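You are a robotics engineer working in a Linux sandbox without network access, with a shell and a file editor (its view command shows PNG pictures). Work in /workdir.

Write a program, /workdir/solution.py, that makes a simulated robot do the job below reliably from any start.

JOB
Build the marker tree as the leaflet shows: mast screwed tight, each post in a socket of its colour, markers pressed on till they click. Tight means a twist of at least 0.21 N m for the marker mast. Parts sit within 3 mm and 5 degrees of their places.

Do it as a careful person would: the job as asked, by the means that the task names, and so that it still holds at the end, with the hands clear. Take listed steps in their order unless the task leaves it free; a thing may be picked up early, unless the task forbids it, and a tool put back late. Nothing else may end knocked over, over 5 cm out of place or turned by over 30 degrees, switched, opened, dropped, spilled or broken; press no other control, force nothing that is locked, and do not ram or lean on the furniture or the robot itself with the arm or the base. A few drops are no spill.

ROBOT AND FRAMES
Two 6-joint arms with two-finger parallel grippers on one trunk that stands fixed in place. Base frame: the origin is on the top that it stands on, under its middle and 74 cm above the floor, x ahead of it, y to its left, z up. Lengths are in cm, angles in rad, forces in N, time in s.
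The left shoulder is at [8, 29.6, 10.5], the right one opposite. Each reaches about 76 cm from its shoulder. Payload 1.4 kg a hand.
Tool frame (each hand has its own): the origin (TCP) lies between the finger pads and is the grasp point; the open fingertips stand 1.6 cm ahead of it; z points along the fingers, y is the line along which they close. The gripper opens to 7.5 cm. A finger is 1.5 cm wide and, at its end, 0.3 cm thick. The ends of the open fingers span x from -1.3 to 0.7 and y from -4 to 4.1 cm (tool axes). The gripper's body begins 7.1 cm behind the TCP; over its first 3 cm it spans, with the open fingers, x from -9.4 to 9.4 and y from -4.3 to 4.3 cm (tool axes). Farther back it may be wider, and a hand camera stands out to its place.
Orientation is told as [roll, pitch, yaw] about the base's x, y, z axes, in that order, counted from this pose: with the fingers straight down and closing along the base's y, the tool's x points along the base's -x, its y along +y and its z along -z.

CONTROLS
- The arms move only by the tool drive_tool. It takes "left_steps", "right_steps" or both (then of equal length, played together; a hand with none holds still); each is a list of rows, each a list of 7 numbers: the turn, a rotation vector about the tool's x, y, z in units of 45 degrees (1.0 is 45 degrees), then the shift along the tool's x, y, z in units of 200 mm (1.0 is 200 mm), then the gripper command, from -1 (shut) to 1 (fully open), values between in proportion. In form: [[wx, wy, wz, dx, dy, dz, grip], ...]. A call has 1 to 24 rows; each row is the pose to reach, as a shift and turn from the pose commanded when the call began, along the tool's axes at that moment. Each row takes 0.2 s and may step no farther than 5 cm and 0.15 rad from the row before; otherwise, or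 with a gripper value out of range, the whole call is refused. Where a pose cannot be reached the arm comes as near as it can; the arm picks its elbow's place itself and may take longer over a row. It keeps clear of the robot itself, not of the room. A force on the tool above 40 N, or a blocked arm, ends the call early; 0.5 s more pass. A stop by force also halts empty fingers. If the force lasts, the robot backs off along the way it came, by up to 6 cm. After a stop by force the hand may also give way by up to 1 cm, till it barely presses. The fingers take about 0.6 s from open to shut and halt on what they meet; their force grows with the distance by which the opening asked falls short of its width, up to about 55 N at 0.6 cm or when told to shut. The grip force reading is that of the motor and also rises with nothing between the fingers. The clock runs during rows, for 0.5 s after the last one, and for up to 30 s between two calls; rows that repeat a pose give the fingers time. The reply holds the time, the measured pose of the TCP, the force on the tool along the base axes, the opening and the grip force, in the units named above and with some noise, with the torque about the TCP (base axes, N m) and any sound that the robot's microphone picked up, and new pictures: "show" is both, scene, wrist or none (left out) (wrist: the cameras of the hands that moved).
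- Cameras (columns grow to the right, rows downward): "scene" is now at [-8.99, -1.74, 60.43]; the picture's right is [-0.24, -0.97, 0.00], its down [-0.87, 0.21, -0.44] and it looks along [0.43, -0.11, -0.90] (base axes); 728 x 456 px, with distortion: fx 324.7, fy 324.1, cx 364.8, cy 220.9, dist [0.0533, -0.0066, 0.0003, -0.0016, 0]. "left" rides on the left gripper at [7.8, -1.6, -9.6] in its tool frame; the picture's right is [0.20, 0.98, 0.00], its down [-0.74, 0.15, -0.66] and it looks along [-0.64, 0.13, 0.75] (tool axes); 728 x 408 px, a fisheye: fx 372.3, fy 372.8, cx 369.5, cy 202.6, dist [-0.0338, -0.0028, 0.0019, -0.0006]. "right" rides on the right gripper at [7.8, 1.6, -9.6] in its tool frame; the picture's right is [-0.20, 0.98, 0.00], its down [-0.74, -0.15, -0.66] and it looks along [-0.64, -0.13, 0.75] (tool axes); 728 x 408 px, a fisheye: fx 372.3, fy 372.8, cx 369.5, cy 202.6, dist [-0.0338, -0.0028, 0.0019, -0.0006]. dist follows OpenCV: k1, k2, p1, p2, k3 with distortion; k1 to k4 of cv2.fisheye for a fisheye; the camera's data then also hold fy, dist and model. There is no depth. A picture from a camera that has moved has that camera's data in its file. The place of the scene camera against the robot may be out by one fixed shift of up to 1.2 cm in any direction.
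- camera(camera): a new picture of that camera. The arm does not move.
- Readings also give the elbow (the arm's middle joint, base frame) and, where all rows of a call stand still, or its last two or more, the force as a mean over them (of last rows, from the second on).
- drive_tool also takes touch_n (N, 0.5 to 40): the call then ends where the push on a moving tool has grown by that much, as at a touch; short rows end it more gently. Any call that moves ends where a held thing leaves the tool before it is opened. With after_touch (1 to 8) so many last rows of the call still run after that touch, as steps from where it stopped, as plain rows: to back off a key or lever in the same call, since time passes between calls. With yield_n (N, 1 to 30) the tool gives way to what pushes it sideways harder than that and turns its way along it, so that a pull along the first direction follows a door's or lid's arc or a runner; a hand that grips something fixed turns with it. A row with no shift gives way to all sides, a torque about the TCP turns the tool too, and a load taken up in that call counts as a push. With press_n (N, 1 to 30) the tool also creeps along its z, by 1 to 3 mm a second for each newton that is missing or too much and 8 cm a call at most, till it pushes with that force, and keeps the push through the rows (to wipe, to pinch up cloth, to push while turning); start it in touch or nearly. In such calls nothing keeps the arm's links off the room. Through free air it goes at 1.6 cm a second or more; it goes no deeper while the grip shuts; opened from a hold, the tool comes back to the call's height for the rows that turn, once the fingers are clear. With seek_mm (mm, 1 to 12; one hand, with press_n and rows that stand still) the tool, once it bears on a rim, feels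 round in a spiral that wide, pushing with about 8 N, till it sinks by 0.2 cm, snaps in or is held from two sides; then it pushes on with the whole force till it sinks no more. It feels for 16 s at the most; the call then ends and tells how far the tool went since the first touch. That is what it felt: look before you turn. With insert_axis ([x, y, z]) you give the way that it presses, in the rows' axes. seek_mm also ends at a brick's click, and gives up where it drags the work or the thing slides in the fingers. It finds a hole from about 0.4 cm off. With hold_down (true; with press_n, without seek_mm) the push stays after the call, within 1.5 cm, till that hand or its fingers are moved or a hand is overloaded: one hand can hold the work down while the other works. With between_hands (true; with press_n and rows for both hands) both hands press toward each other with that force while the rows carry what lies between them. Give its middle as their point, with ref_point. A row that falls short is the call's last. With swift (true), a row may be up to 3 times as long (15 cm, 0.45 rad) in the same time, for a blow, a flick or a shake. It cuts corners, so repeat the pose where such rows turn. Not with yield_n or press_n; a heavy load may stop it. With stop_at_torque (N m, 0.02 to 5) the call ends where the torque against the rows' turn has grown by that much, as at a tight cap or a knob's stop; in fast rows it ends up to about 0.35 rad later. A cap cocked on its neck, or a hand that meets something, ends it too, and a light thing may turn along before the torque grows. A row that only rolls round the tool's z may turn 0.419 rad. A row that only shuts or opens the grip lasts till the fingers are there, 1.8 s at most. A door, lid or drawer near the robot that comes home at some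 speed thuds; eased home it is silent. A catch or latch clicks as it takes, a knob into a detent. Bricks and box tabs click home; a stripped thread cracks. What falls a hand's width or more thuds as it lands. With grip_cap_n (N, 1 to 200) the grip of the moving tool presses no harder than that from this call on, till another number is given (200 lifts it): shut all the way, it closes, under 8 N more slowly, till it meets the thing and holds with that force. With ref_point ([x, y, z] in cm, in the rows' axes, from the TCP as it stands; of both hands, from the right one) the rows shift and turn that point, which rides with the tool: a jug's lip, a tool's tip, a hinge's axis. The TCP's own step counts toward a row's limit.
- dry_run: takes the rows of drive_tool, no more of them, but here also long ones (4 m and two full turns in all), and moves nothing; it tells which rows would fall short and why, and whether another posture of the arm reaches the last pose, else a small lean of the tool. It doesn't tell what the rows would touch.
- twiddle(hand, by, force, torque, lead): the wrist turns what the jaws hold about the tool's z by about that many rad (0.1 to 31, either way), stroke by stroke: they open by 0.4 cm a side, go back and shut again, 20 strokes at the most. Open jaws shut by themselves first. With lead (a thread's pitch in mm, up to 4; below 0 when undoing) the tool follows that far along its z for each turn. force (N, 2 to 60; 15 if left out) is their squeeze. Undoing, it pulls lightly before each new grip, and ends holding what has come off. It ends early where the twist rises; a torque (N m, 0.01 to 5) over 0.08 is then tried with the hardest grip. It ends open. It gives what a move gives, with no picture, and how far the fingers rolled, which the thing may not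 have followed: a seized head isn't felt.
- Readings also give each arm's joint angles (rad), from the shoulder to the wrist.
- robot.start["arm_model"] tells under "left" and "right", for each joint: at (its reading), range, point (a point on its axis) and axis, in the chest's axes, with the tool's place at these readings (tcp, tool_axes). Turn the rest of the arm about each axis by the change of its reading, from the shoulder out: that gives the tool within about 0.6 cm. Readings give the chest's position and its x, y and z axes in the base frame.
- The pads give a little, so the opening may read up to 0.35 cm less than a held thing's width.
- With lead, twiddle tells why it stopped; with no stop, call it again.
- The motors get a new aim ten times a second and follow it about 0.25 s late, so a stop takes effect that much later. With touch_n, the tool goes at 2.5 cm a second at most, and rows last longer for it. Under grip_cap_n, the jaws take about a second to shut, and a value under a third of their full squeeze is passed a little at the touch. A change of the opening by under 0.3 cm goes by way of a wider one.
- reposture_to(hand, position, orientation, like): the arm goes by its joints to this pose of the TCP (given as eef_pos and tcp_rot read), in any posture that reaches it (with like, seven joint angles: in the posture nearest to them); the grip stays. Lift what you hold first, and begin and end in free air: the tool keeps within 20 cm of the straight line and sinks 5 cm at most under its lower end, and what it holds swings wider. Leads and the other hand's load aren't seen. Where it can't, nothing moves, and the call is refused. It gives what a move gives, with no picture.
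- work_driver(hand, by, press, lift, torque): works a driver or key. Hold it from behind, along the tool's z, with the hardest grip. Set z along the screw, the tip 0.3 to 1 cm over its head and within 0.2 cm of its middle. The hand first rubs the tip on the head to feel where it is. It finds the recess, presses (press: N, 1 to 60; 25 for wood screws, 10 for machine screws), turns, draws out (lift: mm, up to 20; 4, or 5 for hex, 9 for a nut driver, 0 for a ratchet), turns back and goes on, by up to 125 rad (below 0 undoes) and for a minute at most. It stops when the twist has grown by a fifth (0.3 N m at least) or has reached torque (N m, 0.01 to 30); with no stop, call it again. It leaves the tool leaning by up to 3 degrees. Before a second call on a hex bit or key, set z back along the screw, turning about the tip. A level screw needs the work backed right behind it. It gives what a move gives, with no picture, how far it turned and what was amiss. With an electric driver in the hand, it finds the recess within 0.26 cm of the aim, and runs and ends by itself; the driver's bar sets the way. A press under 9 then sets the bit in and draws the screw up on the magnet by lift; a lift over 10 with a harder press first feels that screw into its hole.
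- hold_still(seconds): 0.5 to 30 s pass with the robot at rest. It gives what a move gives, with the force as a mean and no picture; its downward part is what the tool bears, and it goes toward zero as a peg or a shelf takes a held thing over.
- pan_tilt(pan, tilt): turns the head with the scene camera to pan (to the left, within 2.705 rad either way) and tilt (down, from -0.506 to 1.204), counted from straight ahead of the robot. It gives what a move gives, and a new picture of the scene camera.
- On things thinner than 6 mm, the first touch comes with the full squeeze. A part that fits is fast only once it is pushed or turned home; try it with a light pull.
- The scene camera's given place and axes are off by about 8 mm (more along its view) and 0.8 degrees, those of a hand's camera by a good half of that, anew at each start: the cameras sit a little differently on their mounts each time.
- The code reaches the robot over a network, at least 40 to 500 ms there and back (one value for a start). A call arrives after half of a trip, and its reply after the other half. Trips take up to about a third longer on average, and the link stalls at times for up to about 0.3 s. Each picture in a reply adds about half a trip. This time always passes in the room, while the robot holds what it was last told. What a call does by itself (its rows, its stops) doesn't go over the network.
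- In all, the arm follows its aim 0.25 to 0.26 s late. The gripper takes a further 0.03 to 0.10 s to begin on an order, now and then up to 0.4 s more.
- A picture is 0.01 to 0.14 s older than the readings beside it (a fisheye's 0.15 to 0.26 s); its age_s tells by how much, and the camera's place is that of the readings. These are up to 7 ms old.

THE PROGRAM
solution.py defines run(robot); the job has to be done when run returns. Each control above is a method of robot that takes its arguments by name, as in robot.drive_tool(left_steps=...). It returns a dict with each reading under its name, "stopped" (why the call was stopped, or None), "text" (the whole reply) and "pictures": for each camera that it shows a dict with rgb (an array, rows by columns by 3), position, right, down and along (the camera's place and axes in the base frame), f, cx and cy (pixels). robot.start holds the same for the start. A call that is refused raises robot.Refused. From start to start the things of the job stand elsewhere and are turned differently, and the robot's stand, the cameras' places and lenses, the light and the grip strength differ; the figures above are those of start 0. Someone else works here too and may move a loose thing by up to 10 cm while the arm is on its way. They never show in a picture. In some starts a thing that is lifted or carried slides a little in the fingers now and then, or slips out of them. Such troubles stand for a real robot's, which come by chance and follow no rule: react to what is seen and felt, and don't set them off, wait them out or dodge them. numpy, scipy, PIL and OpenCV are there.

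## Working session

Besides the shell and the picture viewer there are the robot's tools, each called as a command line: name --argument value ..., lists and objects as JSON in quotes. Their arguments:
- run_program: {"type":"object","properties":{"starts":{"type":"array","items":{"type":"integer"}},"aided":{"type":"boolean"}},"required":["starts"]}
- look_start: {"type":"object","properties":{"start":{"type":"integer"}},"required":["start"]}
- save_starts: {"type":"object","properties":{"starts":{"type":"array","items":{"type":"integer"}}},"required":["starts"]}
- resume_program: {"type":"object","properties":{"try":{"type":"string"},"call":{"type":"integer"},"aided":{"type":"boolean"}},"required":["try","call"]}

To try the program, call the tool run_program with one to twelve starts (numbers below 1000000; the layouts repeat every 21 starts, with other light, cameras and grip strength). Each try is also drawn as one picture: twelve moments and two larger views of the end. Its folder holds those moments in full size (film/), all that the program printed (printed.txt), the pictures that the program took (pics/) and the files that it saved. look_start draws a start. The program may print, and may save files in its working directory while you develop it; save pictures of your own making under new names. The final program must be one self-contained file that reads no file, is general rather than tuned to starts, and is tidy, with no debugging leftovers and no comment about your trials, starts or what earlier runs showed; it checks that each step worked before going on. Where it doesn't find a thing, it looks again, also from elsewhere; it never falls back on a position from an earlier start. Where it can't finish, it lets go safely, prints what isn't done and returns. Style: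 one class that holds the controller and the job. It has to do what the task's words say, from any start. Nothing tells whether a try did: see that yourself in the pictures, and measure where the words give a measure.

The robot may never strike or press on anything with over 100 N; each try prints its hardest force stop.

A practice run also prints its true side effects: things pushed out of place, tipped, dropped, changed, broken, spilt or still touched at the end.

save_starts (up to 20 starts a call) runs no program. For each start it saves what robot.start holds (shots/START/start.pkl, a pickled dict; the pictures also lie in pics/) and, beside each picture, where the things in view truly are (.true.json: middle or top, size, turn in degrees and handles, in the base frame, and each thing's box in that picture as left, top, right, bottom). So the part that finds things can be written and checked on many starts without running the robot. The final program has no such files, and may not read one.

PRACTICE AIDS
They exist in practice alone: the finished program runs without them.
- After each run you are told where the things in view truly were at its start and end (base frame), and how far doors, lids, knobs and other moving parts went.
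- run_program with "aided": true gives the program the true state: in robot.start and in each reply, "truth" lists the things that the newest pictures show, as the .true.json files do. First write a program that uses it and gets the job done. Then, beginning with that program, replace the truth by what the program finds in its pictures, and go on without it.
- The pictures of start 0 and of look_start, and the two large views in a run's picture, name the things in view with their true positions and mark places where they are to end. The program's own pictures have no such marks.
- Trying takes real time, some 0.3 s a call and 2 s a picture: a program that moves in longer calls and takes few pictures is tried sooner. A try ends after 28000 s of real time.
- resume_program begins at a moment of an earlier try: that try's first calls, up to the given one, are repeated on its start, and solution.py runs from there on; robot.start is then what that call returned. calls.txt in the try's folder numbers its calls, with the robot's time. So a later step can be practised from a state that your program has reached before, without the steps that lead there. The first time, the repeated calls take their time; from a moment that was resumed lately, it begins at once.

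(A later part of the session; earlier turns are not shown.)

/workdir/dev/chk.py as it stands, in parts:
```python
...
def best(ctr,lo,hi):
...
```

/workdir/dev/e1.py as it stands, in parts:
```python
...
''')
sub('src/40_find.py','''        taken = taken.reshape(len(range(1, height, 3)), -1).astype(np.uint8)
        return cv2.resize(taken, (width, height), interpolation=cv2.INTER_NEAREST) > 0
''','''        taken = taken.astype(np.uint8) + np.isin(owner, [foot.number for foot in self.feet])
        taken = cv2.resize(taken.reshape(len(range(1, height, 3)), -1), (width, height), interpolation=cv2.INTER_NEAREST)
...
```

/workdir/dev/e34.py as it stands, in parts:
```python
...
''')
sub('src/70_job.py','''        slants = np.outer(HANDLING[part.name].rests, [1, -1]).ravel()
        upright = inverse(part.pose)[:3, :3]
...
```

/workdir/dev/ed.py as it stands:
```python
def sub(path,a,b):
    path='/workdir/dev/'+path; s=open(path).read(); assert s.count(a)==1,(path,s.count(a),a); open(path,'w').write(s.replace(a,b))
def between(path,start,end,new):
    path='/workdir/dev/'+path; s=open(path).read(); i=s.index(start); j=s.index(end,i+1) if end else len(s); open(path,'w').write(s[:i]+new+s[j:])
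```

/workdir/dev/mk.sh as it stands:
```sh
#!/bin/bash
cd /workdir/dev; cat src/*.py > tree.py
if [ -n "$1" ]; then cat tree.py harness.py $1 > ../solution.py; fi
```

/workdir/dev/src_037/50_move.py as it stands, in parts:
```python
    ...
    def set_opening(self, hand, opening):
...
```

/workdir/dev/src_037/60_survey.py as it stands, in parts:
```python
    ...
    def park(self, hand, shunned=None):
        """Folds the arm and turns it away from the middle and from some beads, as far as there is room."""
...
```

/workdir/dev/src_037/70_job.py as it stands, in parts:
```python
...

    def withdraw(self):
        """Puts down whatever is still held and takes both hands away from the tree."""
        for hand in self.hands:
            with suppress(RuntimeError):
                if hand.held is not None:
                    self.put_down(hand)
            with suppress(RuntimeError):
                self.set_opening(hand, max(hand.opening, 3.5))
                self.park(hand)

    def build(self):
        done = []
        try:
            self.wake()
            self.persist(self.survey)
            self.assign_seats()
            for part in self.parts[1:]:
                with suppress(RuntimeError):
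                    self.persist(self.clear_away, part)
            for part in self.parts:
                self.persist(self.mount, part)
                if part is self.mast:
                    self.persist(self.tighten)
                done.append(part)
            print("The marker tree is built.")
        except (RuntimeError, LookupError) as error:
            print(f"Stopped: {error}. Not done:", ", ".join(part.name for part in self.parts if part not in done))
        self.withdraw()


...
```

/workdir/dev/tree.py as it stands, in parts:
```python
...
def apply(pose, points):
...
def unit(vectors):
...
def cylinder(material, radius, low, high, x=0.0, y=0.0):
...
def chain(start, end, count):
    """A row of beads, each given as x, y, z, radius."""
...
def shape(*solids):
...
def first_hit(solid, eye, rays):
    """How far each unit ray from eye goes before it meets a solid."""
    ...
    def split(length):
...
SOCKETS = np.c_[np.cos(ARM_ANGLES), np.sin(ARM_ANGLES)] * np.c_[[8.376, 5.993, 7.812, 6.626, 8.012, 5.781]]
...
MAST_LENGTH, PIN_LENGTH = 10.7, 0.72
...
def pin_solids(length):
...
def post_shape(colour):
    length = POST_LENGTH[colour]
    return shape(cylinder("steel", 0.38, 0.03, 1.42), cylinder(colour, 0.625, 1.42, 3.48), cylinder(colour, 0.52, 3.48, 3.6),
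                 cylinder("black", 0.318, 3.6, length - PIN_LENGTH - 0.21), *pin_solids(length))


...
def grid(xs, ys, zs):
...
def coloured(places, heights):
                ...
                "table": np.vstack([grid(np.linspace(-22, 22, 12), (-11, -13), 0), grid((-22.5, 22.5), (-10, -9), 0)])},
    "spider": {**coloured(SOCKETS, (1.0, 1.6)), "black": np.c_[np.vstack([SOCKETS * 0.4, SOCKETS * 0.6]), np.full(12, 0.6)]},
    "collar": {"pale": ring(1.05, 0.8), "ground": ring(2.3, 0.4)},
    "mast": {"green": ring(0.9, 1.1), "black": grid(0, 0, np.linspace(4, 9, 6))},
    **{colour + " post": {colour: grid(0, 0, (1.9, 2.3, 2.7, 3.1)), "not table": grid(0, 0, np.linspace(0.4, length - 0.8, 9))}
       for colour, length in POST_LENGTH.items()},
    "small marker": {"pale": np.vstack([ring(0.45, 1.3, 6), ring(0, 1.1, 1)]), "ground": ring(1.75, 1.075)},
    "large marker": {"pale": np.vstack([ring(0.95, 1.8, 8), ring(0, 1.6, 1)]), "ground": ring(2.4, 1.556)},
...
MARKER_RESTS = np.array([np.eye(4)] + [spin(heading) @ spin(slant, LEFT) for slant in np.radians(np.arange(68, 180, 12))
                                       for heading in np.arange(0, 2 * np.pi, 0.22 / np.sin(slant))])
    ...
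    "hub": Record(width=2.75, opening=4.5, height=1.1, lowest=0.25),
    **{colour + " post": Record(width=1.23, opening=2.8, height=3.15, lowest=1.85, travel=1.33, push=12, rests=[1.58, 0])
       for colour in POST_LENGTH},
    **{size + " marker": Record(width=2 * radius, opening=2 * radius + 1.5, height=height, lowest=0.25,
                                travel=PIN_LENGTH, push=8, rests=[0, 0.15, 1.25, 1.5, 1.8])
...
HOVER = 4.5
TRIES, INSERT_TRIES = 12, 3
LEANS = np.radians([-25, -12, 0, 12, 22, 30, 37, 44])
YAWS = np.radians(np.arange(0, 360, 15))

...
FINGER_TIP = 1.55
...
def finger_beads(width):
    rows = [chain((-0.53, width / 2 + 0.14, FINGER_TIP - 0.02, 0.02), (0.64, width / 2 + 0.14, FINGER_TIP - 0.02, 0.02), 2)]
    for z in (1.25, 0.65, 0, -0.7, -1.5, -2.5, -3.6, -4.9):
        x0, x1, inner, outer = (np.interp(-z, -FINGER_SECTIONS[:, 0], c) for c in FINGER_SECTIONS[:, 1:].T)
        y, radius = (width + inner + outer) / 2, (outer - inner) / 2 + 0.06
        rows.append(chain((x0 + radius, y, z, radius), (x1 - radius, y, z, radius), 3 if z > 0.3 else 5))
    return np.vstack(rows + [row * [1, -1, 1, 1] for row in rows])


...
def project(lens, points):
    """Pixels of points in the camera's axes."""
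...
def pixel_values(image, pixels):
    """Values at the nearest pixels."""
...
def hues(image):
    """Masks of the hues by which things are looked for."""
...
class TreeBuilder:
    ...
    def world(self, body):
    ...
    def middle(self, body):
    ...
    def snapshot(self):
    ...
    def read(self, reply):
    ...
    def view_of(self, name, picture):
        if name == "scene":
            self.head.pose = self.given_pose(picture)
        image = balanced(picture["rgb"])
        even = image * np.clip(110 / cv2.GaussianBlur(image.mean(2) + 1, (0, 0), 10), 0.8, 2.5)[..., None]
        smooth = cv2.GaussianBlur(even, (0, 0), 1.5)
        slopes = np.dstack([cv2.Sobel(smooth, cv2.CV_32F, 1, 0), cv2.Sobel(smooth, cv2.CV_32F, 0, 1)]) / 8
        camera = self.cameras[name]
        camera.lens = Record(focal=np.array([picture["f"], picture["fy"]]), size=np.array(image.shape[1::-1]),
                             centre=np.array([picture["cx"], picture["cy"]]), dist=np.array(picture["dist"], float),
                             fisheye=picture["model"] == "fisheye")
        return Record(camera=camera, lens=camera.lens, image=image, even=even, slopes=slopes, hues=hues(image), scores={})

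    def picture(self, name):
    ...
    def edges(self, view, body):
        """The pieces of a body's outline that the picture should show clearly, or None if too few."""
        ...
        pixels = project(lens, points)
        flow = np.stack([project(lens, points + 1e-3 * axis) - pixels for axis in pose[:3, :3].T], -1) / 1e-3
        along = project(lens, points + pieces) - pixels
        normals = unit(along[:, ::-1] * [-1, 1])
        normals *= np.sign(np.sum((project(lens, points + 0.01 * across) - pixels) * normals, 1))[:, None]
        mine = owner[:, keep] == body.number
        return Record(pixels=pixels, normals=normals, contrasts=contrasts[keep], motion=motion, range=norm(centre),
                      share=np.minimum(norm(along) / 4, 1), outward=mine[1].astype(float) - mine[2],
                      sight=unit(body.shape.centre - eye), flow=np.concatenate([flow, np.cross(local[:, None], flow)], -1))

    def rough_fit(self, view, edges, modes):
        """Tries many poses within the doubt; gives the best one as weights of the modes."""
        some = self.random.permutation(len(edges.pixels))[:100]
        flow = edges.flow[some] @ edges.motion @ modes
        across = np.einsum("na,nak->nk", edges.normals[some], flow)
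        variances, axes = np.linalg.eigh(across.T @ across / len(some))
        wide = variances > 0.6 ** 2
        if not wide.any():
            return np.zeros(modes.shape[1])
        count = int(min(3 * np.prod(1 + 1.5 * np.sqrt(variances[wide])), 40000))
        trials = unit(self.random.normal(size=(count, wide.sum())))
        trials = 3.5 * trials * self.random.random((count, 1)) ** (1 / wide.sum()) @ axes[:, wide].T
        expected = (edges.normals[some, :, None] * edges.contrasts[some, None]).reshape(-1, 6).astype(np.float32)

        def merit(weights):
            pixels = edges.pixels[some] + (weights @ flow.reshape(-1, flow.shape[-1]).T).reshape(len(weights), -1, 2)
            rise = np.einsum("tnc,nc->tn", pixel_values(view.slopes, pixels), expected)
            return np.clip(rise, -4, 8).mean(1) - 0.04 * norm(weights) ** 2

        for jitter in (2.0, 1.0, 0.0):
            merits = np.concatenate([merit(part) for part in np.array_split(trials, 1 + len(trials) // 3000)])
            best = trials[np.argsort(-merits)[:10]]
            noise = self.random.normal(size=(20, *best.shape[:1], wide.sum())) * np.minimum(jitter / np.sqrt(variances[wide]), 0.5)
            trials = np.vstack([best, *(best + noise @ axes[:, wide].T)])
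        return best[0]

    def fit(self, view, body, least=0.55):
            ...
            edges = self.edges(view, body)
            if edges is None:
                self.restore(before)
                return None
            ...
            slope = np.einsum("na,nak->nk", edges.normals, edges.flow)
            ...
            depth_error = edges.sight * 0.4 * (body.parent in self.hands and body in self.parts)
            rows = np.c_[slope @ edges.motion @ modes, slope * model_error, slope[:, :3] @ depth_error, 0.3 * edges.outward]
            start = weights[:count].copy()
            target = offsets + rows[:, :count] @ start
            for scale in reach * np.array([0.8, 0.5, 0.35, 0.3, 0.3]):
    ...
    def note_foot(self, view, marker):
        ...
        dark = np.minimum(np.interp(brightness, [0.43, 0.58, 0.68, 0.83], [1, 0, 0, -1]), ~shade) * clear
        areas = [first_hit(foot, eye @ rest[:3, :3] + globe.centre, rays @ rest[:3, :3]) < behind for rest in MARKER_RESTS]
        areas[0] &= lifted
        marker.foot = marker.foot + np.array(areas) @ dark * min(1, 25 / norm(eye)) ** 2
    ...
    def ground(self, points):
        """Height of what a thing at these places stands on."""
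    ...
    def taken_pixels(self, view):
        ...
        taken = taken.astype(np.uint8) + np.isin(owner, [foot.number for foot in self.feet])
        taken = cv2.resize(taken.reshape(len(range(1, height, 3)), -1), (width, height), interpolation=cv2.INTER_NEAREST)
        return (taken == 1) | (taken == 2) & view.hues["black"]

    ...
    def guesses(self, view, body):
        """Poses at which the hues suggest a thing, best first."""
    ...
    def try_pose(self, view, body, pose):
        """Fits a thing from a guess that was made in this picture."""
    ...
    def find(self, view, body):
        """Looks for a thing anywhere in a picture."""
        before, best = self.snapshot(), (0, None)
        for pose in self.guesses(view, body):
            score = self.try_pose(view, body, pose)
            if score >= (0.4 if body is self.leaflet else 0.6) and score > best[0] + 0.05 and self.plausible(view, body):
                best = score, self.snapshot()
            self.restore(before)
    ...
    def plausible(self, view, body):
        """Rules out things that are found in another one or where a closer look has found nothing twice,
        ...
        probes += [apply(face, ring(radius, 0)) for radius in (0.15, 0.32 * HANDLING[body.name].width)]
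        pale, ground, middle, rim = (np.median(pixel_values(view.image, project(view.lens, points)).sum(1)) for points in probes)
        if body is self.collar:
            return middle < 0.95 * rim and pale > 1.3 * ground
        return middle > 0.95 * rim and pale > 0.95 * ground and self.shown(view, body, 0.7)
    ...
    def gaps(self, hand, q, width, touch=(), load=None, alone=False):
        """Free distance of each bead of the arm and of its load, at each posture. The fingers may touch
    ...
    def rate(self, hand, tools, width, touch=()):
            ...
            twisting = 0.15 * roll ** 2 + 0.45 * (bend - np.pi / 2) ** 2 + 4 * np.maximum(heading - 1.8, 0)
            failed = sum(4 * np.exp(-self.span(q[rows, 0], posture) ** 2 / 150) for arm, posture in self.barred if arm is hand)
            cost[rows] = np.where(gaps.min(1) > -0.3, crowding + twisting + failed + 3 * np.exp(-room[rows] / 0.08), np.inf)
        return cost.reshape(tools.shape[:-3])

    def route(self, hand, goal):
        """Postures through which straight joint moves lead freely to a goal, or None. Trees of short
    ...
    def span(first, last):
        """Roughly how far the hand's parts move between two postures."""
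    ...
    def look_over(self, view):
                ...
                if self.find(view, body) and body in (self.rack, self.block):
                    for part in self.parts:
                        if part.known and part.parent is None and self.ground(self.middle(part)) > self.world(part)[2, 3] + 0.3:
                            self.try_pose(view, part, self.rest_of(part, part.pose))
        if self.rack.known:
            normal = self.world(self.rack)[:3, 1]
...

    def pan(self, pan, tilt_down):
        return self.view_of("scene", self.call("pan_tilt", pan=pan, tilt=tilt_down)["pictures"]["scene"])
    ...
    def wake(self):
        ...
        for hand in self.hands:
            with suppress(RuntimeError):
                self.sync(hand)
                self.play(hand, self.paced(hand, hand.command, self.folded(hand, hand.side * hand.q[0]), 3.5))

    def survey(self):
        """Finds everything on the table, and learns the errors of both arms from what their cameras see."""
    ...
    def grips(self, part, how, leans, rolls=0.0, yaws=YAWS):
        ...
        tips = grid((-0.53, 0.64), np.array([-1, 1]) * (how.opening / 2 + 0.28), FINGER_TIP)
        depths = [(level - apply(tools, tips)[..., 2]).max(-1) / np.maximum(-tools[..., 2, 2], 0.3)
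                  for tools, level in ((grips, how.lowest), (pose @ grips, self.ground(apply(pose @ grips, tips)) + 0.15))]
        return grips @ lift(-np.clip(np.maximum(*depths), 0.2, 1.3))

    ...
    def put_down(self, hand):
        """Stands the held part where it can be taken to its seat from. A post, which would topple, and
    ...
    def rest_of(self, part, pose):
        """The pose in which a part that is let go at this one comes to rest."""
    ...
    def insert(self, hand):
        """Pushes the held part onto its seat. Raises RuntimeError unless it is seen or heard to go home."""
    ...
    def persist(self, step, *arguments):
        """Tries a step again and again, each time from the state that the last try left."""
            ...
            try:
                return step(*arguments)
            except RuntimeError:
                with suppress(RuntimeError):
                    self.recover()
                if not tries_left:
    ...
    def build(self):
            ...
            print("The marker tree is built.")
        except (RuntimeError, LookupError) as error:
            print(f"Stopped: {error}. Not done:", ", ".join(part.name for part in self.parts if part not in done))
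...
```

```bash
cd /workdir/dev; cat > /tmp/e.py <<'EOF'
import sys; sys.path.insert(0,'/workdir/dev')
from ed import *
M,C,F,V,S,J=('src/'+n+'.py' for n in '20_models 30_core 40_find 50_move 60_survey 70_job'.split())
sub(M,'''    return shape(cylinder("steel", 0.38, 0.03, 1.42), cylinder(colour, 0.625, 1.42, 3.48), cylinder(colour, 0.52, 3.48, 3.6),
                 cylinder("black", 0.318, 3.6, length - PIN_LENGTH - 0.21), *pin_solids(length))''',
'''    return shape(cylinder("steel", 0.38, 0.03, 1.42), cylinder(colour, 0.625, 1.42, 3.48),
                 cylinder(colour, 0.52, 3.48, 3.6), cylinder("black", 0.318, 3.6, length - PIN_LENGTH - 0.21),
                 *pin_solids(length))''')
sub(M,'''    "spider": {**coloured(SOCKETS, (1.0, 1.6)), "black": np.c_[np.vstack([SOCKETS * 0.4, SOCKETS * 0.6]), np.full(12, 0.6)]},''',
'''    "spider": {**coloured(SOCKETS, (1.0, 1.6)),
               "black": np.c_[np.vstack([SOCKETS * 0.4, SOCKETS * 0.6]), np.full(12, 0.6)]},''')
sub(M,'''    **{colour + " post": {colour: grid(0, 0, (1.9, 2.3, 2.7, 3.1)), "not table": grid(0, 0, np.linspace(0.4, length - 0.8, 9))}
''','''    **{colour + " post": {colour: grid(0, 0, (1.9, 2.3, 2.7, 3.1)),
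                          "not table": grid(0, 0, np.linspace(0.4, length - 0.8, 9))}
''')
sub(M,'''height=3.15, lowest=1.85, travel=1.33, push=12, rests=[1.58, 0])
''','''height=3.15, lowest=1.85,
                                travel=1.33, push=12, rests=[1.58, 0])
''')
sub(M,'''    rows = [chain((-0.53, width / 2 + 0.14, FINGER_TIP - 0.02, 0.02), (0.64, width / 2 + 0.14, FINGER_TIP - 0.02, 0.02), 2)]
''','''    rows = [np.array([(x, width / 2 + 0.14, FINGER_TIP - 0.02, 0.02) for x in (-0.53, 0.64)])]
''')
sub(C,'''        return Record(camera=camera, lens=camera.lens, image=image, even=even, slopes=slopes, hues=hues(image), scores={})''',
'''        return Record(camera=camera, lens=camera.lens, image=image, even=even, slopes=slopes, hues=hues(image),
                      scores={})''')
sub(C,'''                      sight=unit(body.shape.centre - eye), flow=np.concatenate([flow, np.cross(local[:, None], flow)], -1))''',
'''                      sight=unit(body.shape.centre - eye),
                      flow=np.concatenate([flow, np.cross(local[:, None], flow)], -1))''')
sub(C,'''            noise = self.random.normal(size=(20, *best.shape[:1], wide.sum())) * np.minimum(jitter / np.sqrt(variances[wide]), 0.5)
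''','''            spread = np.minimum(jitter / np.sqrt(variances[wide]), 0.5)
            noise = self.random.normal(size=(20, len(best), wide.sum())) * spread
''')
sub(C,'''            rows = np.c_[slope @ edges.motion @ modes, slope * model_error, slope[:, :3] @ depth_error, 0.3 * edges.outward]
''','''            rows = np.c_[slope @ edges.motion @ modes, slope * model_error, slope[:, :3] @ depth_error,
                         0.3 * edges.outward]
''')
sub(F,'''        areas = [first_hit(foot, eye @ rest[:3, :3] + globe.centre, rays @ rest[:3, :3]) < behind for rest in MARKER_RESTS]
''','''        areas = [first_hit(foot, eye @ turn + globe.centre, rays @ turn) < behind for turn in MARKER_RESTS[:, :3, :3]]
''')
sub(F,'''        taken = cv2.resize(taken.reshape(len(range(1, height, 3)), -1), (width, height), interpolation=cv2.INTER_NEAREST)
''','''        taken = taken.reshape(len(range(1, height, 3)), -1)
        taken = cv2.resize(taken, (width, height), interpolation=cv2.INTER_NEAREST)
''')
sub(F,'''        before, best = self.snapshot(), (0, None)
        for pose in self.guesses(view, body):
            score = self.try_pose(view, body, pose)
            if score >= (0.4 if body is self.leaflet else 0.6) and score > best[0] + 0.05 and self.plausible(view, body):
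''','''        before, best, least = self.snapshot(), (0, None), 0.4 if body is self.leaflet else 0.6
        for pose in self.guesses(view, body):
            score = self.try_pose(view, body, pose)
            if score >= least and score > best[0] + 0.05 and self.plausible(view, body):
''')
sub(F,'''        pale, ground, middle, rim = (np.median(pixel_values(view.image, project(view.lens, points)).sum(1)) for points in probes)
''','''        pale, ground, middle, rim = (np.median(pixel_values(view.image, project(view.lens, points)).sum(1))
                                     for points in probes)
''')
sub(V,'''            failed = sum(4 * np.exp(-self.span(q[rows, 0], posture) ** 2 / 150) for arm, posture in self.barred if arm is hand)
            cost[rows] = np.where(gaps.min(1) > -0.3, crowding + twisting + failed + 3 * np.exp(-room[rows] / 0.08), np.inf)
''','''            failed = sum(4 * np.exp(-self.span(q[rows, 0], posture) ** 2 / 150)
                         for arm, posture in self.barred if arm is hand)
            total = crowding + twisting + failed + 3 * np.exp(-room[rows] / 0.08)
            cost[rows] = np.where(gaps.min(1) > -0.3, total, np.inf)
''')
sub(S,'''                    for part in self.parts:
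                        if part.known and part.parent is None and self.ground(self.middle(part)) > self.world(part)[2, 3] + 0.3:
                            self.try_pose(view, part, self.rest_of(part, part.pose))
''','''                    self.lift_onto_boards(view)
''')
sub(S,'''    def pan(self, pan, tilt_down):''','''    def lift_onto_boards(self, view):
        """Fits anew the parts that turn out to stand on a board."""
        for part in self.parts:
            if part.known and part.parent is None and self.ground(self.middle(part)) > part.pose[2, 3] + 0.3:
                self.try_pose(view, part, self.rest_of(part, part.pose))

    def pan(self, pan, tilt_down):''')
sub(J,'''        depths = [(level - apply(tools, tips)[..., 2]).max(-1) / np.maximum(-tools[..., 2, 2], 0.3)
                  for tools, level in ((grips, how.lowest), (pose @ grips, self.ground(apply(pose @ grips, tips)) + 0.15))]
''','''        limits = (grips, how.lowest), (pose @ grips, self.ground(apply(pose @ grips, tips)) + 0.15)
        depths = [(level - apply(tools, tips)[..., 2]).max(-1) / np.maximum(-tools[..., 2, 2], 0.3)
                  for tools, level in limits]
''')
sub(J,'''                return step(*arguments)
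            except RuntimeError:
                with suppress(RuntimeError):
''','''                return step(*arguments)
            except HITCHES:
                with suppress(*HITCHES):
''')
sub(J,'''            with suppress(RuntimeError):
                if hand.held is not None:
                    self.put_down(hand)
            with suppress(RuntimeError):
''','''            with suppress(*HITCHES):
                if hand.held is not None:
                    self.put_down(hand)
            with suppress(*HITCHES):
''')
sub(J,'''                with suppress(RuntimeError):
                    self.persist(self.clear_away, part)''','''                with suppress(*HITCHES):
                    self.persist(self.clear_away, part)''')
sub(J,'''        except (RuntimeError, LookupError) as error:''','''        except (*HITCHES, LookupError) as error:''')
sub(M,'''TRIES, INSERT_TRIES = 12, 3
''','''TRIES, INSERT_TRIES = 12, 3
HITCHES = RuntimeError, ValueError  # a step that didn't work, or a pose that can't be solved for
''')
EOF
python /tmp/e.py; ./mk.sh; awk 'length>120{print FILENAME":"FNR": "length}' src/*; python -c "import tree"; python -m pyflakes tree.py 2>&1 | head; python - <<'EOF'
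import re,ast
s=open('/workdir/dev/tree.py').read(); t=ast.parse(s)
names=[n.name for n in ast.walk(t) if isinstance(n,ast.FunctionDef)]+[x.id for n in t.body if isinstance(n,ast.Assign) for g in n.targets for x in ast.walk(g) if isinstance(x,ast.Name)]
print([n for n in names if len(re.findall(r'\b'+n+r'\b',s))<2], len(s.split('\n')))
EOF
grep -n "#" tree.py | grep -v -- "-----" | cut -c1-170
```

```text
python3.13: No module named pyflakes
['run', '__init__'] 2170
89:STIFFNESS = np.array([8000, 8000, 8000, 1000, 1000, 1000])  # N cm per rad
283:COLOURS = ["red", "blue", "yellow"] * 2  # round the spider and along the rack
348:PROBES = {  # points of each thing by the hue that a picture shows there; a search starts from the first hue
369:# How each part is held and mounted: its width between the pads, the opening with which the fingers come,
370:# the height on its axis at which it is held, the lowest height that a fingertip may reach, how far it
371:# slides onto its seat, the push that seats it, and the slants at which it may be put down, the best first.
393:SPARE_HOLDS = {  # for a part that has come to be where it can't be held as usual
398:KEY_HEIGHT = 0.8  # of the square key over the spider's seat
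399:THREAD_TURNS = 26  # rad from the thread's start until the mast is snug
400:TIGHT, TIGHTENING = 0.21, 0.42  # N m: what the job asks, and the reading that leaves room for the joints' friction
403:HITCHES = RuntimeError, ValueError  # a step that didn't work, or a pose that can't be solved for
410:FINGER_SECTIONS = np.array([  # z, from x, to x, inner y, outer y beyond half the opening
446:LINK_BEADS = {  # by link, in its own axes
455:MATERIALS = {  # colours once the table is balanced to its own; None for what has no sure colour
461:IN_HAND = {"grey": "shaded", "foot": "black"}  # what a marker's materials look like when it is held
1667:        awkward = 20 * np.maximum(turns[:, 2, 0] + 0.5, 0) * (part is self.collar)  # only a sharp corner hooks the bore
```

```bash
cd /workdir/dev; cat > /tmp/e.py <<'EOF'
import sys; sys.path.insert(0,'/workdir/dev')
from ed import *
J='src/70_job.py'
between(J,'    def withdraw(self):','    def build(self):','''    def retire(self, hand):
        """Puts down whatever is still held and takes the hand away from the tree."""
        if hand.held is not None:
            self.put_down(hand)
        self.set_opening(hand, max(hand.opening, 3.5))
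        self.park(hand)

    def withdraw(self):
        for hand in self.hands:
            try:
                self.persist(self.retire, hand)
            except HITCHES as error:
                print(f"The {hand.name} hand isn't clear: {error}.")

''')
EOF
python /tmp/e.py; cat x11.py; ./mk.sh x11.py; tail -45 src/70_job.py; cp -r src src_038
```

```text
def run(robot):
    d=Dev(robot)
    try: d.build()
    except Exception: _tb.print_exc(); d.say(_tb.format_exc()); d.checkpoint('crash')
        for tries_left in range(TRIES, -1, -1):
            try:
                return step(*arguments)
            except HITCHES:
                with suppress(*HITCHES):
                    self.recover()
                if not tries_left:
                    raise

    def retire(self, hand):
        """Puts down whatever is still held and takes the hand away from the tree."""
        if hand.held is not None:
            self.put_down(hand)
        self.set_opening(hand, max(hand.opening, 3.5))
        self.park(hand)

    def withdraw(self):
        for hand in self.hands:
            try:
                self.persist(self.retire, hand)
            except HITCHES as error:
                print(f"The {hand.name} hand isn't clear: {error}.")

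    def build(self):
        done = []
        try:
            self.wake()
            self.persist(self.survey)
            self.assign_seats()
            for part in self.parts[1:]:
                with suppress(*HITCHES):
                    self.persist(self.clear_away, part)
            for part in self.parts:
                self.persist(self.mount, part)
                if part is self.mast:
                    self.persist(self.tighten)
                done.append(part)
            print("The marker tree is built.")
        except (*HITCHES, LookupError) as error:
            print(f"Stopped: {error}. Not done:", ", ".join(part.name for part in self.parts if part not in done))
        self.withdraw()


def run(robot):
    TreeBuilder(robot).build()
```

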